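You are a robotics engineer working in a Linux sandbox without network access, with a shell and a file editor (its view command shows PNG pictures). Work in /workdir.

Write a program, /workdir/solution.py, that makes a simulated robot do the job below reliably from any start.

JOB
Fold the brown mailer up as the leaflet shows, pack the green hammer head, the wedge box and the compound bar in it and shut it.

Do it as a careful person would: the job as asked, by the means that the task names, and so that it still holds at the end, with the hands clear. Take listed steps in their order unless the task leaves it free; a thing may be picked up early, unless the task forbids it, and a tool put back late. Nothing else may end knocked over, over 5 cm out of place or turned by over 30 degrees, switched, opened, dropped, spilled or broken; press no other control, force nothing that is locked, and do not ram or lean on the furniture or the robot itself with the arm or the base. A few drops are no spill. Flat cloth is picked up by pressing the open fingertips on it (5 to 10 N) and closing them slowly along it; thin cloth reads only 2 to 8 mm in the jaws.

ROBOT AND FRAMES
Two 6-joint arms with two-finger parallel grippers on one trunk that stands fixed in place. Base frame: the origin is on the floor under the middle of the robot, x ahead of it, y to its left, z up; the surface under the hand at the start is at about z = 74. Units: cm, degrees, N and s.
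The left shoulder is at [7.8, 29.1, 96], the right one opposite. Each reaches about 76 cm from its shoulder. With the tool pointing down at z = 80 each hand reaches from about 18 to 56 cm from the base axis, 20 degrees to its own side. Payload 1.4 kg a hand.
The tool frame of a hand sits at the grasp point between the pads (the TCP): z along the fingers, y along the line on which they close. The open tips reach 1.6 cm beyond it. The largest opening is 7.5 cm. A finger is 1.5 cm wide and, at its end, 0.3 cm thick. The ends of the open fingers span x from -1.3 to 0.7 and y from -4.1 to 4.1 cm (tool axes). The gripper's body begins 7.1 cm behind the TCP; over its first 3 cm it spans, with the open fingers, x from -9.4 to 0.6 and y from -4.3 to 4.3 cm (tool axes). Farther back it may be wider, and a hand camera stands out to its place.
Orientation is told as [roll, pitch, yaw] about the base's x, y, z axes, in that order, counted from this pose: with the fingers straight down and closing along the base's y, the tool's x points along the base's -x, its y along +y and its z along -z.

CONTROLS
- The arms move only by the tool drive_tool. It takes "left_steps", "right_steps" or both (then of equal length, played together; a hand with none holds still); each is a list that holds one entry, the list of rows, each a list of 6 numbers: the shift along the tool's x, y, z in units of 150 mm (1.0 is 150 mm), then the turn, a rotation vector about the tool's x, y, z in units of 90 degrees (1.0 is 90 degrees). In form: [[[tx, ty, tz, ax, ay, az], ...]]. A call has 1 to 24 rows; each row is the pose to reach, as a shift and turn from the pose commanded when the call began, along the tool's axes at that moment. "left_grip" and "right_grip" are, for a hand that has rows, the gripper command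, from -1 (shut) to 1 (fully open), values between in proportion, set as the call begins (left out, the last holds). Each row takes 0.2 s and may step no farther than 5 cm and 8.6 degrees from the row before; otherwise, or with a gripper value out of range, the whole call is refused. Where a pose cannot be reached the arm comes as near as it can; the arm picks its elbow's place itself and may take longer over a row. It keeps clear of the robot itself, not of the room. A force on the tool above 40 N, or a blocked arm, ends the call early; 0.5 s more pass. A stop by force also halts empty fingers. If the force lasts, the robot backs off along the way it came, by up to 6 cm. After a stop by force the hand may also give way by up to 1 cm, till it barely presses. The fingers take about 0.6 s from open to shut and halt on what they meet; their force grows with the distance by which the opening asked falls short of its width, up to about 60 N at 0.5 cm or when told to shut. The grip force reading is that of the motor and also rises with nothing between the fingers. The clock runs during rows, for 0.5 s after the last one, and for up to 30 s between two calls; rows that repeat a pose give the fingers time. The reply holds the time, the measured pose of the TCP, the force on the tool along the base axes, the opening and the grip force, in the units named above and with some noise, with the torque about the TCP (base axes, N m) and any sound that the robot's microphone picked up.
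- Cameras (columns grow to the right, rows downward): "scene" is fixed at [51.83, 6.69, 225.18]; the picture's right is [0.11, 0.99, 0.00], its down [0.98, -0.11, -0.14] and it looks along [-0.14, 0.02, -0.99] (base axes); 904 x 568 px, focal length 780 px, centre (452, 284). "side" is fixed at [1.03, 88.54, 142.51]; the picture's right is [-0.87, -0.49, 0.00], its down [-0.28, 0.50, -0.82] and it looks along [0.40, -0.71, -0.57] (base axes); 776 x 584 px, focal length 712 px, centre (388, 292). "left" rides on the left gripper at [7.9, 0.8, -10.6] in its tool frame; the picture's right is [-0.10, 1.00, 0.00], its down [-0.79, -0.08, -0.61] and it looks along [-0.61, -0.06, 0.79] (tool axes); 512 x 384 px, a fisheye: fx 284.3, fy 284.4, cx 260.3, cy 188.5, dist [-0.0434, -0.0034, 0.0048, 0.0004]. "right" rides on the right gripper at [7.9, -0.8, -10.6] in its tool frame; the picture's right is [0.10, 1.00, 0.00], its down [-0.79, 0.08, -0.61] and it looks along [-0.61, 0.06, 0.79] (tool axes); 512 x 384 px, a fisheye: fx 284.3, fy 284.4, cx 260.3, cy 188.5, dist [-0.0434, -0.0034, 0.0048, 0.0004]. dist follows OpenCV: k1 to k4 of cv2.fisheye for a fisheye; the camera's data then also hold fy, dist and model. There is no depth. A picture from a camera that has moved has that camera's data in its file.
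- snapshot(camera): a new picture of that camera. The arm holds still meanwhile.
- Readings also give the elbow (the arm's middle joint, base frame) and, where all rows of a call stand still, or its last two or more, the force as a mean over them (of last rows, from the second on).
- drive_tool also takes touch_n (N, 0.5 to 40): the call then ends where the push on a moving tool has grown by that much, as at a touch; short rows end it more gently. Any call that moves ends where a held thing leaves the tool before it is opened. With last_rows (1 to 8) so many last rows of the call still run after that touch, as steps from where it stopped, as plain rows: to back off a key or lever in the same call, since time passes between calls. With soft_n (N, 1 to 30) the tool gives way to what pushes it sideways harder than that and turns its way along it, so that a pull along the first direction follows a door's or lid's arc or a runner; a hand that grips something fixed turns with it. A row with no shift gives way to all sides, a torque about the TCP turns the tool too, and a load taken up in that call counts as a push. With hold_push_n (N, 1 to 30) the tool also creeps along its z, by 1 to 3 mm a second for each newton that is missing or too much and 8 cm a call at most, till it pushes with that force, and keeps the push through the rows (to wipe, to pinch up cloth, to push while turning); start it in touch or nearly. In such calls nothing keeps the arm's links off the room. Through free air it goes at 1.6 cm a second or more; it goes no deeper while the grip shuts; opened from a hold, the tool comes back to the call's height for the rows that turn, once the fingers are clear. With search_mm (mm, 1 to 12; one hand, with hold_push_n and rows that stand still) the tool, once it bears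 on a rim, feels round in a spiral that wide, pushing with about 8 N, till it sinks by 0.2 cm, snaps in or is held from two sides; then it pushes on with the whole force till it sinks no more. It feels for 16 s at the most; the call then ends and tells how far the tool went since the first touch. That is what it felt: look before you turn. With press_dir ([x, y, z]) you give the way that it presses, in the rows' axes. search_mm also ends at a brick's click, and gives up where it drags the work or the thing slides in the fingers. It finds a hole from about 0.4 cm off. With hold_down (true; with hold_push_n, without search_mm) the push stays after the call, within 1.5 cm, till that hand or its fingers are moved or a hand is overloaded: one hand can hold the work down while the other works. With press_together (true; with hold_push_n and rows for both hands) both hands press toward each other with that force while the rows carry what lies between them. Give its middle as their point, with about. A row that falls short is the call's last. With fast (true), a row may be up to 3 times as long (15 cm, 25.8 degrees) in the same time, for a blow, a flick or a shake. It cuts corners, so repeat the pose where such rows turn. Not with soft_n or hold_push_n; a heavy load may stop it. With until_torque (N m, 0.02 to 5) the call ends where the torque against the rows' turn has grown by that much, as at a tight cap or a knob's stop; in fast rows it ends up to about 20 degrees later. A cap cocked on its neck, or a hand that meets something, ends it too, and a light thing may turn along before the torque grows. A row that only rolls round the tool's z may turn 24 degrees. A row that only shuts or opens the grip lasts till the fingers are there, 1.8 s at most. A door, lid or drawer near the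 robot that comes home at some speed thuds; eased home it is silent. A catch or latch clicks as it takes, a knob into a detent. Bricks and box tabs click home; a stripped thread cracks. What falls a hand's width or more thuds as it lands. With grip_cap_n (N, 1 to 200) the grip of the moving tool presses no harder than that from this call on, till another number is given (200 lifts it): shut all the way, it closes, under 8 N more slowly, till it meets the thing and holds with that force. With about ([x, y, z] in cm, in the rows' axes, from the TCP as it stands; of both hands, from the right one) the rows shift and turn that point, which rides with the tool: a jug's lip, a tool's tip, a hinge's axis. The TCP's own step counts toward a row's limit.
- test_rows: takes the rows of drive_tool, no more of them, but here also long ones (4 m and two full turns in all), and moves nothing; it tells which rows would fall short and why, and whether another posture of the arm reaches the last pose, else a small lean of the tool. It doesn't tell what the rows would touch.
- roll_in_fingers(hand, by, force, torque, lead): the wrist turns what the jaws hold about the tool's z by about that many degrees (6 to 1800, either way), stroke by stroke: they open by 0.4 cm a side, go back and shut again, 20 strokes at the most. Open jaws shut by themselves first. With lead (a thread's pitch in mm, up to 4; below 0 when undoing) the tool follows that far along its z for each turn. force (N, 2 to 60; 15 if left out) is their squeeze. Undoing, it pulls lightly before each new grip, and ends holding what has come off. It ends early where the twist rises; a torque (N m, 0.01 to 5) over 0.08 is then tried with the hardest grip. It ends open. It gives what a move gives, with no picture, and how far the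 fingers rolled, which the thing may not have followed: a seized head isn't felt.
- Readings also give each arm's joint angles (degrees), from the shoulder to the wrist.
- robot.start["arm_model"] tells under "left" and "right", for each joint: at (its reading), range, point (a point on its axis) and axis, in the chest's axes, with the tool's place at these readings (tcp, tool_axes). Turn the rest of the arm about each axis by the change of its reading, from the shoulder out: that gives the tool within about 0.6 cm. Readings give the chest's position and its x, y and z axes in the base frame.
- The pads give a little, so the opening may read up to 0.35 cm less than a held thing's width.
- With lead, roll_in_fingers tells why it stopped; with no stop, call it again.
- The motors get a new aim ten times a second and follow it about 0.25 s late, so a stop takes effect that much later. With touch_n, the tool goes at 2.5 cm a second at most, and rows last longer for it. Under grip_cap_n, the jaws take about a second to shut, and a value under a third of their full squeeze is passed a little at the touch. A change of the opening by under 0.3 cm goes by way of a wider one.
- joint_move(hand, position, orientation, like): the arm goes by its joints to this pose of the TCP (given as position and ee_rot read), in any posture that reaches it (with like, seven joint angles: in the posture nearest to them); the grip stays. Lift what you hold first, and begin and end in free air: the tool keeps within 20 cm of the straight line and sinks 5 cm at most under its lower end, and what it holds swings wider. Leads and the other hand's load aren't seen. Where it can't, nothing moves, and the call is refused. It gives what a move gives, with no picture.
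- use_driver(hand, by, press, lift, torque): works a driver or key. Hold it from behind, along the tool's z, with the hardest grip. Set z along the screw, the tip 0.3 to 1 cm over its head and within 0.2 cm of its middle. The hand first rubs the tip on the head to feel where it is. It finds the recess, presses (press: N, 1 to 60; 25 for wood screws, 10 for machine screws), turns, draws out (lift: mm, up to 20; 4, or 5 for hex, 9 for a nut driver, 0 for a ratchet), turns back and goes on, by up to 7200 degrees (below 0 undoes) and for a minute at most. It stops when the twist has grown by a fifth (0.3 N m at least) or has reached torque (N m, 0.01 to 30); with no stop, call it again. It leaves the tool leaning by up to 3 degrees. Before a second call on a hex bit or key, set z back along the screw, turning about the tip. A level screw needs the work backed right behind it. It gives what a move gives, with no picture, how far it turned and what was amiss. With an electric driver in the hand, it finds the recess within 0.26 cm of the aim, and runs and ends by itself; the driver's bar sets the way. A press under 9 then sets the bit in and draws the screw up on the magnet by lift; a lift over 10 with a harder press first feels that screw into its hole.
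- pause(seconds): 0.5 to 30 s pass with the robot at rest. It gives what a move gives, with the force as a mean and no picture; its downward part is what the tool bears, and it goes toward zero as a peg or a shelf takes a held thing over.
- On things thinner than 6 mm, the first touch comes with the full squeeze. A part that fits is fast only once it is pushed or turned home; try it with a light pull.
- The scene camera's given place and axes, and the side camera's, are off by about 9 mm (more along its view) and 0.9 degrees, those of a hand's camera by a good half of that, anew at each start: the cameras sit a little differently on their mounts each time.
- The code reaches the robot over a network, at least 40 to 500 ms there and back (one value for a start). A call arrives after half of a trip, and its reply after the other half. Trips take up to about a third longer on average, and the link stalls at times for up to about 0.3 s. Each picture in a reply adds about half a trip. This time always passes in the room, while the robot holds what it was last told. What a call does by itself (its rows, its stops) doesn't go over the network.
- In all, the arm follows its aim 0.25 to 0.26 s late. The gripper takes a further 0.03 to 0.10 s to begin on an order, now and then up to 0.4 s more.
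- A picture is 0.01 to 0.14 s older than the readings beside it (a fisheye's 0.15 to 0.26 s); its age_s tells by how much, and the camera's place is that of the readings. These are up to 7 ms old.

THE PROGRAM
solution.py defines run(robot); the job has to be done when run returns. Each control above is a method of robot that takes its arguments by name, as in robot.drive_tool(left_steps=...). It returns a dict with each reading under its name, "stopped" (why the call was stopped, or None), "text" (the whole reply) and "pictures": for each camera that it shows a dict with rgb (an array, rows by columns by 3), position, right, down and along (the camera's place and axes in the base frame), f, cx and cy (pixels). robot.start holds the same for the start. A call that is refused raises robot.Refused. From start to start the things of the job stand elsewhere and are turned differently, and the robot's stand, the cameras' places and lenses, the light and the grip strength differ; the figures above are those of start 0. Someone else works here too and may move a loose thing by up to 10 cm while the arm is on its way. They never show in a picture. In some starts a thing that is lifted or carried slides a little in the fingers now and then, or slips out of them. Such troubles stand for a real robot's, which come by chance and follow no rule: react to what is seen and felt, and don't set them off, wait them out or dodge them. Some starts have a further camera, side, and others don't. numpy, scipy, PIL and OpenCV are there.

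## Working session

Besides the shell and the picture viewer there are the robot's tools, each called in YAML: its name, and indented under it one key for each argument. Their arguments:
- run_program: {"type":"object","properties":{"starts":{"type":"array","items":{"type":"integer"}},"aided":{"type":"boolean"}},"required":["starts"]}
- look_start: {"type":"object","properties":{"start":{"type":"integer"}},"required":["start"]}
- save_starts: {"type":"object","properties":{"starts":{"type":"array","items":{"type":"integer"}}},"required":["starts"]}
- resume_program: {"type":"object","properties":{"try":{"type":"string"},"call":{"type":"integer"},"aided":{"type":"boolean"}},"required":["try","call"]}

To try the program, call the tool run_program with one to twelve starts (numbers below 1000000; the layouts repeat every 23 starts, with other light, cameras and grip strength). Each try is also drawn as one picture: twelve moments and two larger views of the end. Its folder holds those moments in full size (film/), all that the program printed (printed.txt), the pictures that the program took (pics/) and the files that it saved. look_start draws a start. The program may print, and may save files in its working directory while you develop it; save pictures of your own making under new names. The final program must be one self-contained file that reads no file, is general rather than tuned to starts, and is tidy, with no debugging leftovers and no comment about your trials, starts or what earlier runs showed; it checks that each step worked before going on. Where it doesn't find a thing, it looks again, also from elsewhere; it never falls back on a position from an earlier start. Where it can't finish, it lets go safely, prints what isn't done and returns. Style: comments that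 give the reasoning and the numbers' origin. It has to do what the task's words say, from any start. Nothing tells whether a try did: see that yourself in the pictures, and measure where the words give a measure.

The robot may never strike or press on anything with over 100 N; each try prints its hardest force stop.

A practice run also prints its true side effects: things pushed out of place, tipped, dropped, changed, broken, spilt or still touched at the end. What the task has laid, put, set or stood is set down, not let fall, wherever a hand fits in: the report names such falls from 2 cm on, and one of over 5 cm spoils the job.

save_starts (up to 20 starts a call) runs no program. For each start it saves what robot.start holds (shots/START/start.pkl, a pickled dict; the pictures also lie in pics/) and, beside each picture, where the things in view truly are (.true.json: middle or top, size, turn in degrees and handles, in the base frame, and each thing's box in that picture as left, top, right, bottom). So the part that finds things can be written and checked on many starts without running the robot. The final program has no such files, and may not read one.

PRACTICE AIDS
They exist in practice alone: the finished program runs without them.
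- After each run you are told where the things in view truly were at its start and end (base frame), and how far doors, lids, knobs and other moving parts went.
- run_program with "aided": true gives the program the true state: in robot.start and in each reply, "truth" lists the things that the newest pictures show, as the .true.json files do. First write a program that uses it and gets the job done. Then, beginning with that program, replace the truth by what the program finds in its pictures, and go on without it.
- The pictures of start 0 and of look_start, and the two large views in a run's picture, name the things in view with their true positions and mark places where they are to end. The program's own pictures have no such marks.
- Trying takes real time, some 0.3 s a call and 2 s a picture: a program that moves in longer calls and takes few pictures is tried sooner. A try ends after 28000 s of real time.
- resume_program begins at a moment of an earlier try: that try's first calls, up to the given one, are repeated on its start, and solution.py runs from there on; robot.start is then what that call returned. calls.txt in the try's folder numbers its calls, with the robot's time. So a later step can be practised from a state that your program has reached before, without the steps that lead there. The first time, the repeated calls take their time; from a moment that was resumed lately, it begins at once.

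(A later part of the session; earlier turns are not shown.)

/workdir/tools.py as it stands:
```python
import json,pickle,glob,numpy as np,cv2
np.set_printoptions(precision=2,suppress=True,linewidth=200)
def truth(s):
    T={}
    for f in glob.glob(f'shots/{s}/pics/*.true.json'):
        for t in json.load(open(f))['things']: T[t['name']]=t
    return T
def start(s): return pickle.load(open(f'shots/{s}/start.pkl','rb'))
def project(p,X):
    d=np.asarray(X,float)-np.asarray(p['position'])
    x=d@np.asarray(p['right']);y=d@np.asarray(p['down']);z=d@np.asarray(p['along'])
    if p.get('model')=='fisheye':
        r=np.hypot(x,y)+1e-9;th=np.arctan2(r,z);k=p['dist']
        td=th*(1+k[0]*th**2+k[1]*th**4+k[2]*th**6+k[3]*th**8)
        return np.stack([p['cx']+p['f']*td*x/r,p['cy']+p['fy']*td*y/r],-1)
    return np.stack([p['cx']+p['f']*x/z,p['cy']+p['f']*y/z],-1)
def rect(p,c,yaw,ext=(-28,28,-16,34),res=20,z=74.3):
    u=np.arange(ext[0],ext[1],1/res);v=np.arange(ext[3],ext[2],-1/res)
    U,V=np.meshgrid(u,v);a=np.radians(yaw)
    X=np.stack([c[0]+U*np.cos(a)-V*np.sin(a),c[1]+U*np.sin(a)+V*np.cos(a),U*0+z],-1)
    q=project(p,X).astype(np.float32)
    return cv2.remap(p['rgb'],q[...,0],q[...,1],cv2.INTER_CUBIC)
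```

```bash
cd /workdir; ls; wc -l src/*.py solution.py; cat src/fold.py
```

```text
cal1.pkl
cal1.py
cal2.py
cal3.py
cal4.pkl
cal4.py
dry.py
e4.py
fit.py
lg.py
mk0.py
mont.py
old
pics
plan.py
runs
selfmodel.pkl
shots
show.py
solution.py
src
start0
t.py
tools.py
twin.py
v
  143 src/arm.py
   50 src/dev0.py
   49 src/dev1.py
  334 src/fold.py
   29 src/gap.py
   71 src/kin.py
  632 solution.py
 1308 total


U, V = np.eye(3)[:2]
ZERO = np.zeros(3)


def vec(*parts):
    return np.array(parts, float)


def sin(degrees):
    return np.sin(degrees * RAD)


def cos(degrees):
    return np.cos(degrees * RAD)


def stages(first, last, step):
    return np.linspace(first, last, int(abs(last - first) / step + 0.99) + 1)[1:]


def grip(side=0, front=0, camera=-90, swing=0):
    return turn(UP, -swing) @ turn(U, front) @ turn(V, side) @ turn(UP, camera - 180) @ DOWN


def blend(x, table):
    values = np.array(list(table.values()), float)
    return np.apply_along_axis(lambda column: np.interp(x, list(table), column), 0, values)


class Folder(Rig):
    def frame(self, h):
        return turn(UP, self.yaw) * [-SIGN[h], 1, 1]

    def way(self, h, place, axes, force=ZERO, step=2.5, finger=0):
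        B = self.frame(h)
        arm, force = B @ axes[:, 1] * finger, B @ force
        return Way(self.centre + B @ place - arm, B @ axes * [1, -SIGN[h], 1], np.r_[force, np.cross(arm, force)], step)

    def go(self, h, *ways, **options):
        self.move({h: [self.way(h, *w) for w in ways]}, **options)

    def fly(self, h, *way):
        self.jump(h, self.way(h, *way))

    def lag(self, h):
        return self.frame(h).T @ (self.aim[h].place - self.tip(h)[0])

    def park(self, h):
        self.jump(h, Way(vec(28, 36 * SIGN[h], 96), DOWN))

    def insist(self, h, most, within=0.2, tries=3):
        for _ in range(tries):
            if norm(self.lag(h)) < within:
                break
            force = self.load(h)
            force *= min(1, most / norm(force))
            self.move({h: [self.aim[h]._replace(wrench=np.r_[force, self.aim[h].wrench[3:]])]})
        return norm(self.lag(h))

    def trace(self, h, *ways, most=5, **options):
        extra = ZERO
        for way in ways:
            way = self.way(h, *way)
            self.move({h: [way._replace(wrench=way.wrench + np.r_[extra, ZERO])]}, **options)
            self.log(h)
            self.follow()
            extra = 0.3 * extra + 0.7 * (self.load(h) - way.wrench[:3])
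            extra *= min(1, most / norm(extra))
        return norm(self.lag(h))

    def bearing(self, h):
        p, R = self.tip(h)
        return p * [1, 1, 0], np.degrees(np.arctan2(R[1, 1], R[0, 1]))

    def attach(self, h):
        p, yaw = self.bearing(h)
        self.held = h, turn(UP, -self.yaw) @ (self.centre - p), self.yaw - yaw

    held = None

    def follow(self):
        if self.held:
            h, offset, twist = self.held
            p, yaw = self.bearing(h)
            self.yaw = (yaw + twist + 180) % 360 - 180
            self.centre = p + turn(UP, self.yaw) @ offset

    def hold(self, h, u, v, axes, force=18, height=0.3):
        p = vec(u, v, height)
        self.go(h, (p + 1.5 * UP, axes), (p + 0.8 * UP, axes), width=0)
        p = p + self.lag(h) * [1, 1, 0]
        self.go(h, (p, axes, ZERO, 0.4), (p, axes, -2 * UP), (p, axes, -force * UP))

    def lift(self, h, by=8):
        p, R = self.aim[h][:2]
        self.move({h: [Way(p, R), Way(p + by * UP, R)]})

    def nip(self, h, crease, out, depth, camera, to=33, pitch=0, squeeze=10, strokes=1, press=18):
        axis = np.cross(out, UP)
        upright = grip(camera=camera)
        upright = turn(upright[:, 1], pitch) @ upright
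        inner = -np.sign(upright[:, 1] @ out)
        root = vec(*crease, 0.28) - 0.4 * out

        def at(angle, force=0, share=1.05, z=0, step=2.5):
            R = turn(axis, angle - 2.2) @ upright
            finger = inner * width * (share - 0.5)
            return root + shift + z * UP - inner * R[:, 1] * width * (1 - share), R, -force * UP, step, finger

        width, shift = min(7.5, depth + 0.9), ZERO
        self.fly(h, *at(0, z=6))
        for _ in range(strokes):
            self.go(h, at(0, z=1.5), at(0, z=0.8), width=width, grip_cap_n=200)
            shift = self.lag(h) * [1, 1, 0]
            self.go(h, at(0, step=0.4), at(0, press, 0.77))
            self.go(h, *[at(0, press, s) for s in (0.8, 0.82, 0.85, 0.9)], width=depth - 1.3, grip_cap_n=10)
            width = self.opening(h)
            self.go(h, *[at(a, press) for a in (1, 2, 3, 5, 8, 12)])
            angle = 12
            if self.opening(h) > depth - 0.8:
                angle = to
                self.go(h, *[at(a, press) for a in stages(12, to, 3)], width=depth - 1.3, grip_cap_n=squeeze)
            self.note("nip", h)
            width = min(7.5, depth + 0.9)
            self.go(h, at(angle, press), at(angle / 2 + 4, press * 0.7, 1), at(8, 6, 1), at(8), at(4, z=1.5), width=width, grip_cap_n=200)
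        self.lift(h, 4)

    def pinch(self, angle, u=5, force=0, moment=0, r=2.5, h="right"):
        way = self.way(h, (u, -6.15 - r * cos(angle), 0.14 + r * sin(angle)), grip(28, 90 - angle, 0), -force * UP)
        return way._replace(wrench=way.wrench + np.r_[ZERO, self.frame("right") @ (-moment * U)])

    def take_front(self, h, angle, u=5, force=12):
        self.jump(h, self.pinch(82, u + 2, r=12, h=h))
        self.move({h: [self.pinch(angle, u + 1, r=8.5, h=h)]}, width=7, rest=1)
        self.move({h: [self.pinch(angle, u, h=h)]})
        self.go(h, width=0, rest=1)
        self.move({h: [self.pinch(87, u, force, 6, h=h)]})

    def leave_front(self, h, u=5):
        self.follow()
        self.held = None
        self.move({h: [self.pinch(85, u, h=h)]})
        self.move({h: [self.pinch(85, u, h=h)] * 2 + [self.pinch(85, u + 2, r=12, h=h)]}, width=4.5)

    def front_wall(self):
        h, u = "right", 4
        R = grip(28, 22, 0)

        def at(angle, force, push, bite=1.7):
            edge = vec(u, -6.15 - 6.7 * cos(angle), 6.7 * sin(angle))
            return edge + bite * vec(0, sin(22), -cos(22)), R, force * vec(0, cos(push), sin(push)), 1, 3

        self.nip(h, (4, -6.15), -V, 6.7, 0, squeeze=15, strokes=2)
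        self.see("front nip")
        self.go(h, ((u, -14, 5), R, ZERO, 2.5, 3), width=6)
        holder = grip(35, 0, 0)
        self.fly("left", (4, 1.5, 6), holder)
        self.hold("left", 4, 1.5, holder, 20)
        self.go(h, ((u, -14, 1.2), R, ZERO, 2, 3), ((u, -14, 0.2), R, ZERO, 0.4, 3), ((u, -13.7, 0.1), R, -1.5 * UP, 1, 3), ((u, -12.1, 0.1), R, vec(0, 3, -1.5), 0.6, 3))
        self.note("down", h)
        brace = self.aim["left"]._replace(wrench=self.aim["left"].wrench + np.r_[self.frame(h) @ (-4 * V), ZERO])
        self.move({h: [self.way(h, *at(*x)) for x in ((15, 6, 5), (20, 8, 22), (25, 8, 35), (32, 8, 35), (40, 8, 33), (50, 7.5, 28), (64, 7, 18))], "left": [brace]})
        self.note("hooked", h)
        self.go(h, at(78, 8, 12), at(88, 8, 0), at(95, 8, -8))
        self.insist(h, 12, 0.8, 1)
        self.note("up", h)
        self.go(h, at(80, 4, 10), at(60, 1, 20), at(35, 0, 0, 1))
        self.lift("left", 9)
        self.park("left")
        self.lift(h, 5)
        self.see("front up")
        self.park(h)
        h = "left"
        self.take_front(h, 68, force=2)
        self.move({h: [self.pinch(a, 5, 4, 30, h=h) for a in stages(90, 131, 7)]})
        self.note("over", h)
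        self.move({h: [self.pinch(110, 5, 3, 15, h=h), self.pinch(85, h=h)]})
        self.see("front wall")

    def carry(self, h, centre, yaw):
        self.centre, self.yaw = vec(*centre, TABLE), yaw
        self.move({h: [self.pinch(85, h=h)]})
        self.see("carried")

    def tilt(self, h, angle=4.5):
        way, B = self.pinch(85, h=h), self.frame(h)
        R, pivot = B @ turn(V, angle) @ B.T, self.centre + B @ (24.5 * U)
        self.move({h: [way, Way(pivot + R @ (way.place - pivot), R @ way.axes)]})

    def behind(self, angle, r=20.2, share=1, out=0):
        R = grip(*blend(angle, {10: (58, 0, -90, 5), 50: (58, 0, -90, -5), 90: (58, 0, -85, -18), 112: (38, -25, -45, -8), 130: (15, -22, -28, 0), 155: (10, -8, -25, 0)}))
        along, normal = vec(0, cos(angle), sin(angle)), vec(0, -sin(angle), cos(angle))
        gap = np.interp(angle, [0, 15, 90, 150], [-0.5, 1.2, 0.5, 0.2])
        place = vec(np.interp(angle, [20, 80, 120], [6.5, 5.5, 4]) + out, 6.15, 0.14) + r * along - gap * normal
        return place, R, share * np.interp(angle, [133, 160], [38, 66]) / r * normal, 1.8

    def back_wall(self):
        at = self.behind
        place, R = at(0)[:2]
        self.fly("right", place + (8, 0, 8), R)
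        self.tilt("left", 6)
        self.go("right", (place + (6, 0, 1.2), R), (place + (5, 0, 0), R, ZERO, 0.6), (place, R, ZERO, 1), width=0)
        self.note("under", "right")
        self.leave_front("left")
        self.see("left")
        steep = grip(12, 12, 0)
        self.fly("left", (1, -0.5, 12), steep)
        self.go("left", width=0, rest=1)
        self.hold("left", 1, 0.5, steep)
        self.go("right", at(8, share=0.5), *[at(a) for a in stages(8, 82, 10)])
        self.note("up", "right")
        self.go("right", at(70, share=0.6), at(58, share=0.3), at(46, share=0))
        self.see("down")

    def crease_back(self, to=160):
        at = self.behind
        flat = grip(34, 5, -150)
        self.lift("left", 9)
        self.fly("left", (16, -0.5, 10), flat)
        self.hold("left", 15, -0.5, flat, 20)
        self.go("right", at(58, share=0.3), at(70, share=0.6), at(85), at(100), at(112, 17), at(120, 13))
        self.trace("right", at(122, 10), at(118, 8, 0.8), at(114, 6.5, 0.7), at(112, 5.3, 0.6), at(112, 5.3, 0.6))
        self.note("slid", "right")
        self.trace("right", *[at(a, 5.3) for a in stages(112, to, 10)], at(to, 5.3))
        self.note("over", "right")
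        self.go("right", at(145, 5.3, 0.6), at(128, 5.3, 0.5), at(112, 5.3, 0.3), at(100, 5.5, 0.1), at(80, 6, 0), at(80, 6, 0, 14))
        self.see("off")
        self.park("right")
        self.lift("left", 9)
        self.see("back wall")

    def ear(self, h, end, to=147):
        def at(angle, force=2):
            along, normal = vec(cos(angle), -end * sin(angle), 0), vec(-sin(angle), -end * cos(angle), 0)
            leans = {-40: (38, -4, -90), 0: (42, -12, -90), 35: (42, -3, -115), 70: (30, 16, -148), 130: (26, 26, -163)} if end > 0 else {-10: (25, 18, -150), 55: (33, 18, -148), 125: (35, 4, -157)}
            z = blend(angle, {-15: 1.3, 50: 1.9, 147: 1.6}) if end > 0 else 2.8
            return vec(10, 6.15 * end, z) + 4.3 * along - 0.55 * normal, grip(*blend(angle, leans)), force * normal, 1.5

        first = at(-50 if end > 0 else -35, 0)
        self.fly(h, first[0] + (9, -2, 6), first[1])
        self.go(h, (first[0] + (6, 0, 2), first[1]), first, at(-35, 0), at(-15, 0), width=0)
        self.note("ear0", h)
        self.trace(h, *[at(a) for a in stages(0, to, 15)], at(to), most=4)
        self.note("ear", h)
        self.go(h, at(125, 1), at(100, 0), ((15, 0, 6), at(55)[1]), ((20, 0, 9), at(55)[1]))
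        self.follow()
        self.note("eared", h)

    def on_side(self, wall, roll=0, width=5.5, share=1):
        def along(angle):
            return vec(cos(angle), 0, sin(angle))

        total = wall + roll
        top = min(90, max(roll / 2, 1.5 * roll - 60))
        gap = blend(total, {0: 0, 20: 0.45, 90: 0.45, 180: 0.2})
        place = vec(10.32, -1, 0.14) + 6.7 * along(wall) + 0.68 * along(wall + top) + 3.7 * along(total) - gap * along(total + 90)
        side, pitch, force, push = blend(total, {0: (58, 8, 2.5, 90), 25: (58, 16, 2.5, 115), 50: (51, 25, 2.5, 140), 90: (40, 25, 2.5, 180), 105: (37, 25, 6, 200),
                                                 145: (28, 25, 6, 244), 180: (22, 25, 6, 262), 225: (10, 25, 7, 275), 270: (0, 25, 3, 270)})
        return place, grip(side) @ turn(V, -pitch), share * force * along(push), 1.3, width / 2

    def raise_side(self, h):
        at, holder = self.on_side, OTHER[h]
        R = at(0)[1]
        self.fly(h, (27, -1, 7), R)
        self.tilt(holder)
        self.go(h, ((27, -1, 2.2), R), ((26, -1, 1.1), R, ZERO, 0.5), ((22.5, -1, 1.1), R, ZERO, 1), width=0)
        self.note("under", h)
        self.move({holder: [self.pinch(87, 5, 12, 6, h=holder)]})
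        self.follow()
        self.go(h, *[at(a, width=0) for a in stages(0, 45, 9)])
        self.go(h, *[at(a) for a in stages(50, 90, 10)], width=5.5)
        self.note("up", h)
        self.trace(h, *[at(90, a) for a in stages(0, 55, 14)])
        self.note("half", h)

    def lock_side(self, h):
        at = self.on_side
        self.go(h, *[at(90, a) for a in stages(55, 95, 10)])
        self.note("level", h)
        self.trace(h, *[at(90, a, 4.6) for a in stages(95, 130, 9)], width=4.6)
        self.note("down", h)
        self.go(h, at(90, 150, 2.9), at(90, 180, 1), width=0, grip_cap_n=25, rest=2)
        self.note("shut", h)
        self.go(h, width=0, grip_cap_n=200, rest=2)
        self.note("hard", h)
        self.go(h, width=self.opening(h) + 2, rest=1)
        self.go(h, ((10.5, -1, 10), at(90, 170)[1]))
        self.see("side wall")

    def behind_lid(self, angle, force=0, out=0, step=2.5):
        return vec(7.5 + out, 6.65 + 11 * cos(angle), 11 * sin(angle)), grip(58), -force * V, step

    def prop(self, h):
        at = self.behind_lid
        self.fly(h, (22, 0, 14), grip(45))
        self.go(h, at(64, out=12), at(62), at(72), at(86, 0.6, step=0.7), width=0)
        self.note("propped", h)

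    def ears(self, h):
        self.take_front(OTHER[h], 70)
        self.see("held")
        self.attach(OTHER[h])
        self.ear(h, 1)
        self.ear(h, -1)

    def sides(self):
        self.ears("left")
        self.park("left")
        self.leave_front("right")
        self.park("right")
        self.ears("right")
        self.sides2()

    def sides2(self):
        self.raise_side("right")
        self.move({"left": [self.pinch(90, 5, 2, 10, h="left")]})
        self.note("eased", "left")
        self.held = None
        self.move({"left": [self.pinch(88, h="left")] * 2 + [self.pinch(88, 7, r=12, h="left")]}, width=4.5)
        self.note("let go", "right")
        self.prop("left")
        self.lock_side("right")
        self.go("left", self.behind_lid(72), self.behind_lid(70, out=12), ((22, 0, 14), grip(45)))
        self.see("first")
        self.take_front("right", 85)
        self.see("held")
        self.attach("right")
        self.raise_side("left")
        self.lock_side("left")
        self.park("left")
        self.leave_front("right")
        self.park("right")
```

```bash
cd /workdir; cat src/arm.py; cat src/dev1.py; cat mk0.py; tail -30 solution.py
```

```text
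UP = np.array([0.0, 0.0, 1.0])
RAD = np.pi / 180
TABLE = 74.0
OTHER = {"left": "right", "right": "left"}
TIP = {"left": np.array([-0.1, 0, 1.45]), "right": np.array([-0.1, 0, 1.58])}
STIFFNESS = np.array([72, 72, 72, 13, 12, 10]) * RAD
SAG = np.array([0, 0.04, 0.04, 0.3, 0.3, 0])


def unit(v):
    v = np.asarray(v, float)
    return v / np.linalg.norm(v)


def spin(rotvec):
    angle = np.linalg.norm(rotvec)
    return turn(rotvec, angle) if angle > 1e-9 else np.eye(3)


def rotvec(R):
    return Rotation.from_matrix(R).as_rotvec(degrees=True)


def sag(hand, q):
    p, R, P, A = chain(hand, q)
    masses = [(1.4, (P[1] + P[2]) / 2), (1.0, (P[2] + P[3]) / 2), (0.45, 0.2 * P[3] + 0.8 * P[4] + 5 * SIGN[hand] * A[4]),
              (0.4, P[5]), (0.7, p + R @ [-4.2, 0, -9.5])]
    torque = np.zeros(6)
    for k, (m, c) in enumerate(masses, 2):
        r = c - P[:k]
        torque[:k] += 0.0981 * m * (r[:, 0] * A[:k, 1] - r[:, 1] * A[:k, 0])
    return SAG * torque


class Arm:
    def __init__(self, hand):
        self.hand = hand
        self.fix = np.zeros(17)
        self.foot = np.array([6, 30 * SIGN[hand], 91.9])

    def real(self, p, R):
        q = joints_for(self.hand, p, R)
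        p, R, _, _ = chain(self.hand, q + self.fix[:6] + sag(self.hand, q))
        B = spin([*self.fix[15:17], 0])
        return self.foot + self.fix[12:15] + B @ (p - self.foot), B @ R

    def read(self, p, R, push=None):
        B = spin([*self.fix[15:17], 0]).T
        q = joints_for(self.hand, self.foot + B @ (p - self.foot - self.fix[12:15]), B @ R)
        if q is None:
            raise ValueError(f"out of reach {self.hand} {p}")
        q = q - self.fix[:6] - sag(self.hand, q)
        if push is not None:
            p, R, P, A = chain(self.hand, q)
            q = q + (np.cross(A, p + R @ TIP[self.hand] - P) @ push[:3] + A @ push[3:]) / 100 / STIFFNESS
        if (q < Q_LOW).any() or (q > Q_HIGH).any():
            raise ValueError(f"LIMIT {self.hand} {p.round(1)} {q.round(0)}")
        return chain(self.hand, q)[:2]


Way = namedtuple("Way", "place axes wrench step", defaults=(np.zeros(6), 2.5))


class Stopped(Exception):
    pass


class Rig:
    def __init__(self, robot):
        self.robot = robot
        self.last = robot.start
        self.arm = {h: Arm(h) for h in SIGN}
        self.order, self.aim = {}, {}
        for h in SIGN:
            self.forget(h)

    def forget(self, h):
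        self.order[h] = self.reading(h)
        self.aim[h] = Way(*self.tip(h))

    def reading(self, h):
        return np.array(self.last[h + "_position"]), from_rpy(self.last[h + "_ee_rot"])

    def opening(self, h):
        return self.last[h + "_gripper_width"]

    def tip(self, h):
        p, R = self.arm[h].real(*self.reading(h))
        return p + R @ TIP[h], R

    def load(self, h):
        q = joints_for(h, *self.reading(h))
        p, R, P, A = chain(h, q)
        J = np.cross(A, p + R @ TIP[h] - P) / 100
        torque = (joints_for(h, *self.order[h]) - q) * STIFFNESS - A @ self.aim[h].wrench[3:] / 100
        return np.linalg.lstsq(J / STIFFNESS[:, None] ** 0.5, torque / STIFFNESS ** 0.5, rcond=None)[0]

    def jump(self, h, way):
        p, R = self.arm[h].read(way.place - way.axes @ TIP[h], way.axes)
        self.last = self.robot.joint_move(hand=h, position=p.tolist(), orientation=to_rpy(R).tolist())
        self.order[h] = p, R
        self.aim[h] = Way(way.place, way.axes)

    def between(self, h, a, b, t):
        R = spin(rotvec(b.axes @ a.axes.T) * t) @ a.axes
        return self.arm[h].read(a.place + t * (b.place - a.place) - R @ TIP[h], R, a.wrench + t * (b.wrench - a.wrench))

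    def move(self, paths, width=None, rest=0, **options):
        paths = {h: [self.aim[h], *path] for h, path in paths.items()}
        poses = {h: [] for h in paths}
        for k in range(1, max(map(len, paths.values()))):
            legs = {h: (path[min(k - 1, len(path) - 1)], path[min(k, len(path) - 1)]) for h, path in paths.items()}
            n = max(1, *(int(norm(b.place - a.place) / b.step + 0.95) for a, b in legs.values()),
                    *(int(norm((b.wrench - a.wrench)[:3]) / 6 + 0.95) for a, b in legs.values()))
            while True:
                rows = {h: [self.between(h, a, b, i / n) for i in range(1, n + 1)] for h, (a, b) in legs.items()}
                size = max(max(norm(q - p) / 4.8, norm(rotvec(R.T @ S)) / 8.4) for h in rows
                           for (p, R), (q, S) in zip([[self.order[h], *poses[h]][-1], *rows[h]], rows[h]))
                if size <= 1:
                    break
                n = int(n * size) + 1
            for h in rows:
                poses[h] += rows[h]
        for h in poses:
            self.aim[h] = paths[h][-1]
            poses[h] += [poses[h][-1] if poses[h] else self.order[h]] * rest
        for first in range(0, max(map(len, poses.values())), 24):
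            call = dict(options)
            for h in poses:
                p0, R0 = self.order[h]
                part = poses[h][first:first + 24]
                call[h + "_steps"] = [[np.r_[R0.T @ (p - p0) / 15, rotvec(R0.T @ R) / 90].tolist() for p, R in part]]
                if width is not None:
                    call[h + "_grip"] = width / 3.75 - 1
            self.last = self.robot.drive_tool(**call)
            for h in poses:
                self.order[h] = poses[h][:first + 24][-1]
            if self.last["stopped"] or "out of reach" in self.last["text"]:
                for h in poses:
                    self.forget(h)
                raise Stopped(self.last["stopped"] or "out of reach")


import pickle
np.set_printoptions(precision=1,suppress=True,linewidth=200)
class Dev(Folder):
    def __init__(s,robot):
        super().__init__(robot);s.ang={};s.ims=[]
        s.twin=not isinstance(robot,Spy)
        if s.twin: SAG[:]=0;TIP['left'][2]=TIP['right'][2]=1.55
        c=robot.snapshot(camera='scene')['pictures']['scene']['position']
        s.n=min(FIXES,key=lambda n:np.linalg.norm(np.array(FIXES[n]['cam'])-c))
        for h in SIGN: s.arm[h].fix=np.array(FIXES[s.n][h])*(not s.twin);s.forget(h)
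        s.shown={};s.truth(None,('scene','side'))
    def truth(s,tag,cams,pose=True):
        for c in cams:
            r=s.robot.snapshot(camera=c)
            if tag and (c!='scene') and not(s.twin and c!='side'): s.ims.append((tag,c,r['pictures'][c],s.centre))
            for t in r['truth']:
                if t['name']=='brown mailer':
                    s.now=(*t['centre'][:2],t['yaw'],t['tilt'])
                    if pose: s.centre=np.array([*t['centre'][:2],TABLE]);s.yaw=t['yaw']
                elif 'now' in t: s.ang[''.join(w[0] for w in t['name'].split()[2:])]=t['now']
        ch={k:v for k,v in s.ang.items() if abs(v-s.shown.get(k,0))>1.5}
        if tag: s.shown.update(ch)
        return 't%.0f (%g %g %g %g) '%(s.last['clock'],*s.now)+' '.join('%s=%.0f'%x for x in sorted(ch.items()))+('\n        '+s.robot.report() if s.twin else '')
    def see(s,tag): print(tag.upper(),s.truth(tag,('scene','side')))
    def note(s,tag,h):
        B=s.frame(h).T
        print(' ',tag,'lag',s.lag(h),'ff',B@s.aim[h].wrench[:3],'F',-B@s.last[h+'_ft_force'],'w',s.opening(h),s.truth(tag,('side',h),False))
    verbose=0
    def log(s,h):
        if s.verbose: print('     .',s.lag(h),s.frame(h).T@s.aim[h].wrench[:3])
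    def save(s): pickle.dump(s.ims,open('ims.pkl','wb'))
class Spy:
    def __init__(s,robot): s.r=robot;s.start=robot.start if 'left_position' in robot.start else robot.pause(seconds=.5);s.Refused=robot.Refused;s.log=[]
    def __getattr__(s,name):
        def f(**kw):
            r=getattr(s.r,name)(**kw)
            s.log.append((name,kw,{k:v for k,v in r.items() if k!='pictures'}))
            for l in r['text'].split('\n'):
                if l and not l.startswith(('left_','right_','chest','clock','taken')) and 'joints allow' not in l and 'stops so far' not in l: print('   >>',l[:200])
            return r
        return f
def run(robot):
    spy=Spy(robot);d=Dev(spy)
    try: exp(d)
    except Exception as e:
        import traceback;print('FAIL',repr(e)[:100],[(f.name,f.lineno) for f in traceback.extract_tb(e.__traceback__)][2:]);d.see('fail')
    finally: d.save();pickle.dump(spy.log,open('log.pkl','wb'))
import pickle,numpy as np,sys
from tools import start
Z=pickle.load(open('cal4.pkl','rb'))
ALL={}
for s in (6,7,18):
  fix={}
  for h in('left','right'):
    z=Z['runs/004_start%d'%s,h];f=np.r_[z[:6]*2,z[6:12]/2,z[12:17]]
    f[1:5]+=(z[17:21]*[.2,.2,1,1]-[.04,.04,.3,.3])*[8,5,.4,0];f[3]+=.06
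    fix[h]=f.round(3).tolist()
  fix['cam']=list(map(float,start(s)['pictures']['scene']['position']));ALL[s]=fix
open('solution.py','w').write(''.join(open('src/%s.py'%f).read() for f in'kin arm gap fold dev1'.split())+'\nFIXES=%r\nL,R="left","right"\ndef exp(d):\n    %s\n'%(ALL,sys.argv[1]))
    def see(s,tag): print(tag.upper(),s.truth(tag,('scene','side')))
    def note(s,tag,h):
        B=s.frame(h).T
        print(' ',tag,'lag',s.lag(h),'ff',B@s.aim[h].wrench[:3],'F',-B@s.last[h+'_ft_force'],'w',s.opening(h),s.truth(tag,('side',h),False))
    verbose=0
    def log(s,h):
        if s.verbose: print('     .',s.lag(h),s.frame(h).T@s.aim[h].wrench[:3])
    def save(s): pickle.dump(s.ims,open('ims.pkl','wb'))
class Spy:
    def __init__(s,robot): s.r=robot;s.start=robot.start if 'left_position' in robot.start else robot.pause(seconds=.5);s.Refused=robot.Refused;s.log=[]
    def __getattr__(s,name):
        def f(**kw):
            r=getattr(s.r,name)(**kw)
            s.log.append((name,kw,{k:v for k,v in r.items() if k!='pictures'}))
            for l in r['text'].split('\n'):
                if l and not l.startswith(('left_','right_','chest','clock','taken')) and 'joints allow' not in l and 'stops so far' not in l: print('   >>',l[:200])
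            return r
        return f
def run(robot):
    spy=Spy(robot);d=Dev(spy)
    try: exp(d)
    except Exception as e:
        import traceback;print('FAIL',repr(e)[:100],[(f.name,f.lineno) for f in traceback.extract_tb(e.__traceback__)][2:]);d.see('fail')
    finally: d.save();pickle.dump(spy.log,open('log.pkl','wb'))

FIXES={6: {'left': [0.132, 0.137, 0.116, 1.313, 0.668, -0.017, 0.222, -0.165, 0.198, -0.107, -0.12, 0.02, 0.834, -0.052, -0.274, -0.008, -0.756], 'right': [-0.533, 0.12, 0.013, -3.542, -3.163, 1.987, -0.246, 0.452, 0.184, 0.257, 0.108, 0.037, -1.266, -0.696, 0.314, -0.359, -0.478], 'cam': [68.2, 12.88, 190.55]}, 7: {'left': [-0.77, -0.06, -0.157, -1.011, -2.05, 2.06, -0.256, -0.245, -0.457, 0.181, -0.338, -0.086, -0.442, 0.331, -0.256, 0.38, -0.69], 'right': [-0.007, -0.052, -0.3, 0.056, 0.036, -2.581, -0.335, -0.081, 0.862, 0.211, -0.05, -0.138, 0.135, 0.093, -0.207, -0.221, -0.573], 'cam': [57.64, -7.58, 186.59]}, 18: {'left': [0.236, 0.08, 0.103, -0.182, 0.892, -0.789, -0.149, 0.361, 0.374, -0.192, -0.225, -0.031, 0.226, -0.158, -0.52, 0.131, -1.039], 'right': [-0.959, -0.525, 0.806, -2.099, -3.022, -2.89, 0.338, 0.228, -1.103, 0.072, -0.023, -0.258, -0.263, 0.047, 0.102, -0.583, -0.529], 'cam': [8.02, -25.33, 179.02]}}
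L,R="left","right"
def exp(d):
    d.jump(L,d.pinch(87,h=L));d.move({L:[d.pinch(87,5,12,6,h=L)]});d.see('held');d.attach(L)
    d.take_front=None;d.sides2()
```

resume_program:
  try: "030_start18"
  call: 177
  aided: true

```text
start 18: the program ran to its end; ended at 278 s after 57 calls; force stops 0; side effects: post box front is still touched; post box right side is still touched; post box right inner is still touched; picture: runs/033_start18/film.png
truly, at the start (base frame, cm): brown mailer middle [37.3, -3.6, 74.1], turned -98.0 degrees; green hammer head middle [37.7, 41.1, 75.1], turned 177.0 degrees; brown mailer inside top [37.7, -3.7, 74.3], turned -98.0 degrees; wedge box middle [49.4, -35.2, 74.9], turned -61.0 degrees; compound bar middle [31.2, -35.1, 74.9], turned -4.0 degrees; brown mailer left front ear middle [29.7, 10.3, 74.1], turned to -0.0 degrees (shut 90.0, open 0.0); brown mailer left outer wall middle [39.1, 10.0, 74.1], turned to 0.0 degrees (shut 90.0, open 0.0); brown mailer left wall top middle [39.6, 13.6, 74.1], turned to 0.0 degrees (shut 90.0, open 0.0); brown mailer front wall middle [27.9, -2.3, 74.1], turned to 0.0 degrees (shut 90.0, open 0.0); brown mailer left inner wall middle [40.1, 17.2, 74.1], turned to 0.0 degrees (shut 90.0, open 0.0); brown mailer left back ear middle [48.3, 7.8, 74.1], turned to 0.0 degrees (shut 90.0, open 0.0); brown mailer back wall middle [46.7, -4.9, 74.1], turned to -0.0 degrees (shut 90.0, open 0.0); brown mailer right front ear middle [26.3, -15.0, 74.1], turned to -0.0 degrees (shut 90.0, open 0.0); brown mailer right outer wall middle [35.4, -17.2, 74.1], turned to 0.0 degrees (shut 90.0, open 0.0); brown mailer left lid wing middle [57.6, 5.4, 74.1], turned to 0.0 degrees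 (shut 90.0, open 0.0); brown mailer lid middle [56.0, -6.2, 74.1], turned to -0.0 degrees (shut 90.0, open 0.0)
truly, at the end (base frame, cm): brown mailer middle [35.8, -0.9, 78.7], turned -76.0 degrees; green hammer head middle [37.7, 41.1, 75.1], turned 177.0 degrees; brown mailer inside top [36.2, -0.8, 78.6], turned -76.0 degrees; wedge box middle [49.4, -35.2, 74.9], turned -61.0 degrees; compound bar middle [31.2, -35.1, 74.9], turned -4.0 degrees; brown mailer right front ear middle [36.7, -10.5, 84.6], turned to 89.3 degrees (shut 90.0, open 0.0); brown mailer right inner wall middle [39.8, -8.2, 82.9], turned to 96.8 degrees (shut 90.0, open 0.0); brown mailer right outer wall middle [39.9, -10.3, 82.4], turned to 88.6 degrees (shut 90.0, open 0.0); brown mailer right wall top middle [41.6, -9.4, 85.4], turned to 56.6 degrees (shut 90.0, open 0.0); brown mailer right back ear middle [43.1, -9.3, 80.5], turned to 89.3 degrees (shut 90.0, open 0.0); brown mailer front wall middle [31.9, -1.3, 84.9], turned to 81.9 degrees (shut 90.0, open 0.0); brown mailer left lid wing middle [45.8, 14.2, 84.3], turned to 1.4 degrees (shut 90.0, open 0.0); brown mailer left inner wall middle [31.1, 19.6, 77.3], turned to 0.8 degrees (shut 90.0, open 0.0); brown mailer back wall middle [43.0, 0.8, 78.0], turned to 81.9 degrees (shut 90.0, open 0.0); brown mailer left wall top middle [31.8, 16.0, 77.4], turned to 1.0 degrees (shut 90.0, open 0.0); brown mailer right lid wing middle [51.4, -8.5, 86.3], turned to 0.0 degrees (shut 90.0, open 0.0)
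truly, parts that move: brown mailer left front ear turns from 90 (shut) to 0 (open) degrees: -0 at the start, -0 to -0 on the way, 0 at the end; brown mailer left outer wall turns from 90 (shut) to 0 (open) degrees: 0 at the start, 0 to 2 on the way, 0.6 at the end; brown mailer left wall top turns from 90 (shut) to 0 (open) degrees: 0 at the start, 0 to 1 on the way, 1 at the end; brown mailer front wall turns from 90 (shut) to 0 (open) degrees: 0 at the start, 0 to 89 on the way, 81.9 at the end; brown mailer left inner wall turns from 90 (shut) to 0 (open) degrees: 0 at the start, 0 to 0.8 on the way, 0.8 at the end; brown mailer left back ear turns from 90 (shut) to 0 (open) degrees: 0 at the start, -1.8 to 0 on the way, -1.7 at the end; brown mailer back wall turns from 90 (shut) to 0 (open) degrees: -0 at the start, -0 to 88.3 on the way, 81.9 at the end; brown mailer right front ear turns from 90 (shut) to 0 (open) degrees: -0 at the start, -0 to 94.3 on the way, 89.3 at the end
HELD t227 (40.3 0.1 -91 0) bw=74 fw=86 rbe=78 rfe=84
  under lag [-0.1  0.1  0.2] ff [0. 0. 0.] F [-1.5 -2.   2.3] w 0.01 t233 (39.8 0.4 -91 4) fw=83 lbe=-2 low=2
  up lag [ 0.4  0.2 -0.1] ff [-2.5  0.   0. ] F [ 0.1  2.2 -0.8] w 5.48 t240 (39.5 1.1 -90 0) bw=73 fw=89 low=1 rbe=89 rfe=89 riw=6 row=87 rwt=6
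  half lag [-0.3  0.3  0.4] ff [-0.1  0.4 -4.5] F [-1.1  2.2 -3.9] w 5.51 t245 (39.5 1.1 -90 0) rbe=95 riw=13 row=90 rwt=42
  eased lag [-0.1 -0.  -0.1] ff [ 0.  0. -2.] F [ 0.3  2.9 -1.3] w 0.21 t247 (39.5 1.2 -90 0) 
  let go lag [-0.3  0.3  0.4] ff [-0.1  0.4 -4.5] F [-0.4  2.1 -3.3] w 5.51 t250 (39.5 1.2 -90 0) fw=81 rfe=90
  propped lag [-0.1  0.1  0.2] ff [ 0.  -0.6  0. ] F [-0.2 -4.6  1.1] w 0.0 t256 (39.5 1.2 -90 0) bw=88 llw=2 rbe=90 riw=12 rwt=44
  level lag [-0.2  0.8  0.8] ff [-0.7  0.  -6.1] F [ 0.8 -1.8 -1.5] w 5.51 t259 (39.5 1.2 -90 0) rfe=94 riw=42 rwt=71
  down lag [-0.3  0.6  0.4] ff [ 0.8  0.4 -2.9] F [-0.2  2.4 -2.5] w 4.62 t264 (39.4 0.6 -89 0) rfe=91 riw=64 row=89
  shut lag [0.1 0.6 0.3] ff [-0.  0. -3.] F [-3.1  1.7 -1.8] w 1.76 t267 (39.4 1 -89 0) bw=87 l=1 riw=112 row=90 rwt=67
  hard lag [-0.2  0.6  0.4] ff [-0.  0. -3.] F [-0.2 -0.  -2.5] w 0.88 t269 (39.4 1 -89 0) fw=83 rfe=90 riw=113
SIDE WALL t272 (38.8 -1 -85 12) bw=86 riw=97 row=89 rwt=58
FIRST t276 (35.8 -0.9 -76 32) bw=82 lwt=1 rwt=57
FAIL TypeError("'NoneType' object is not callable") [('sides2', 570)]
FAIL t276 (35.8 -0.9 -76 32)
```

```bash
cd /workdir; python3 mont.py 033; cat mont.py; cat runs/033_start18/printed.txt | head -30; cat lg.py; cat dry.py
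```

```text
[(0, 'held', 's'), (1, 'under', 's'), (2, 'under', 'r'), (3, 'up', 's'), (4, 'up', 'r'), (5, 'half', 's'), (6, 'half', 'r'), (7, 'eased', 's'), (8, 'eased', 'l'), (9, 'let go', 's'), (10, 'let go', 'r'), (11, 'propped', 's'), (12, 'propped', 'l'), (13, 'level', 's'), (14, 'level', 'r'), (15, 'down', 's'), (16, 'down', 'r'), (17, 'shut', 's'), (18, 'shut', 'r'), (19, 'hard', 's'), (20, 'hard', 'r'), (21, 'side wall', 's'), (22, 'first', 's'), (23, 'fail', 's')]
import pickle,sys,glob,cv2,numpy as np
run=sorted(glob.glob('runs/'+sys.argv[1]+'*'))[0];I=pickle.load(open(run+'/ims.pkl','rb'));print([(i,x[0],x[1][0]) for i,x in enumerate(I)] if len(sys.argv)<3 else '')
if len(sys.argv)>2:
  out=[]
  for i in eval(sys.argv[2]):
    tag,c,p,cen=I[i];im=p['rgb']
    if c=='side':
        d=cen+[0,0,6]-np.array(p['position']);z=d@p['along'];x,y=p['cx']+p['f']*(d@p['right'])/z,p['cy']+p['f']*(d@p['down'])/z;k=400/(p['f']*50/z)
        im=cv2.warpAffine(im,np.array([[k,0,200-k*x],[0,k,150-k*y]]),(400,300),flags=cv2.INTER_CUBIC)
    else: im=cv2.resize(im,(400,300),interpolation=cv2.INTER_AREA)
    im=((im/255)**.7*255).astype(np.uint8);cv2.putText(im,'%d %s'%(i,tag),(4,16),0,.5,(255,255,0),1,cv2.LINE_AA);out.append(im)
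  n=3 if len(out)!=4 else 2
  while len(out)%n: out.append(out[0]*0)
  cv2.imwrite('v/a.png',np.vstack([np.hstack(out[i:i+n]) for i in range(0,len(out),n)])[...,::-1])
HELD t227 (40.3 0.1 -91 0) bw=74 fw=86 rbe=78 rfe=84
  under lag [-0.1  0.1  0.2] ff [0. 0. 0.] F [-1.5 -2.   2.3] w 0.01 t233 (39.8 0.4 -91 4) fw=83 lbe=-2 low=2
  up lag [ 0.4  0.2 -0.1] ff [-2.5  0.   0. ] F [ 0.1  2.2 -0.8] w 5.48 t240 (39.5 1.1 -90 0) bw=73 fw=89 low=1 rbe=89 rfe=89 riw=6 row=87 rwt=6
  half lag [-0.3  0.3  0.4] ff [-0.1  0.4 -4.5] F [-1.1  2.2 -3.9] w 5.51 t245 (39.5 1.1 -90 0) rbe=95 riw=13 row=90 rwt=42
  eased lag [-0.1 -0.  -0.1] ff [ 0.  0. -2.] F [ 0.3  2.9 -1.3] w 0.21 t247 (39.5 1.2 -90 0) 
  let go lag [-0.3  0.3  0.4] ff [-0.1  0.4 -4.5] F [-0.4  2.1 -3.3] w 5.51 t250 (39.5 1.2 -90 0) fw=81 rfe=90
  propped lag [-0.1  0.1  0.2] ff [ 0.  -0.6  0. ] F [-0.2 -4.6  1.1] w 0.0 t256 (39.5 1.2 -90 0) bw=88 llw=2 rbe=90 riw=12 rwt=44
  level lag [-0.2  0.8  0.8] ff [-0.7  0.  -6.1] F [ 0.8 -1.8 -1.5] w 5.51 t259 (39.5 1.2 -90 0) rfe=94 riw=42 rwt=71
  down lag [-0.3  0.6  0.4] ff [ 0.8  0.4 -2.9] F [-0.2  2.4 -2.5] w 4.62 t264 (39.4 0.6 -89 0) rfe=91 riw=64 row=89
  shut lag [0.1 0.6 0.3] ff [-0.  0. -3.] F [-3.1  1.7 -1.8] w 1.76 t267 (39.4 1 -89 0) bw=87 l=1 riw=112 row=90 rwt=67
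  hard lag [-0.2  0.6  0.4] ff [-0.  0. -3.] F [-0.2 -0.  -2.5] w 0.88 t269 (39.4 1 -89 0) fw=83 rfe=90 riw=113
SIDE WALL t272 (38.8 -1 -85 12) bw=86 riw=97 row=89 rwt=58
FIRST t276 (35.8 -0.9 -76 32) bw=82 lwt=1 rwt=57
FAIL TypeError("'NoneType' object is not callable") [('sides2', 570)]
FAIL t276 (35.8 -0.9 -76 32) 
import pickle,sys,glob,numpy as np
np.set_printoptions(precision=1,suppress=True,linewidth=200)
run=sorted(glob.glob('runs/'+sys.argv[1]+'*'))[0];L=pickle.load(open(run+'/log.pkl','rb'));h=sys.argv[2];t0,t1=map(float,sys.argv[3:5])
for i,(n,kw,r) in enumerate(L):
    if 'clock' in r and t0<=r['clock']<=t1: print(i,n[:5],r['clock'],np.array(r[h+'_position']).round(2).tolist(),r[h+'_ee_rot'],r[h+'_ft_force'],r[h+'_moment'],'w',r[h+'_gripper_width'],r[h+'_grip_force'])
"""python3 dry.py [load=state] [save=state] [par=..]: run solution.py on the stand-in"""
import sys,time
from twin import *
import twin
o=dict(a.split('=') for a in sys.argv[1:]);load=o.pop('load',None);save=o.pop('save',None);view=o.pop('view','-40,-60,45');sl=o.pop('sl',':');st=o.pop('set','')
t=pickle.load(open('v/%s.pkl'%load,'rb')) if load else Twin(**{k:eval(v) for k,v in o.items()})
for k,v in (x.split(':') for x in st.split(',') if x):
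    i=[short(p[0]) if ' ' in p[0] else p[0][0] for p in PAN[1:]].index(k);t.d.qpos[t.C[i]]=t.m.qpos_spring[t.C[i]]=np.radians(float(v));t.top[i]=min(float(v)*2.5+8,float(v)+40)
t.start=t.reply();g={};exec(open('solution.py').read(),g);d=g['Dev'](t);t0=time.time()
try: g['exp'](d)
except Exception as e:
    import traceback;print('FAIL',repr(e)[:150],[(f.name,f.lineno) for f in traceback.extract_tb(e.__traceback__)][2:]);d.see('fail')
finally:
    if save: pickle.dump(t,open('v/%s.pkl'%save,'wb'))
    ims=[]
    for tag,c,p,cen in eval('d.ims[%s]'%sl):
        for e in view.split('/'):
            im=t.draw(p['qpos'],cen+eval(e),cen+[2,0,9]);cv2.putText(im,tag,(4,16),0,.5,(255,255,0),1,cv2.LINE_AA);ims.append(im)
    while len(ims)%4: ims.append(ims[0]*0)
    if ims: cv2.imwrite('v/a.png',np.vstack([np.hstack(ims[i:i+4]) for i in range(0,len(ims),4)])[...,::-1])
    print('real %.0f s'%(time.time()-t0))
```

```bash
cd /workdir; python3 mont.py 033 "[13,14,15,16,17,18,19,20,21]"
```

```text
(no output)
```

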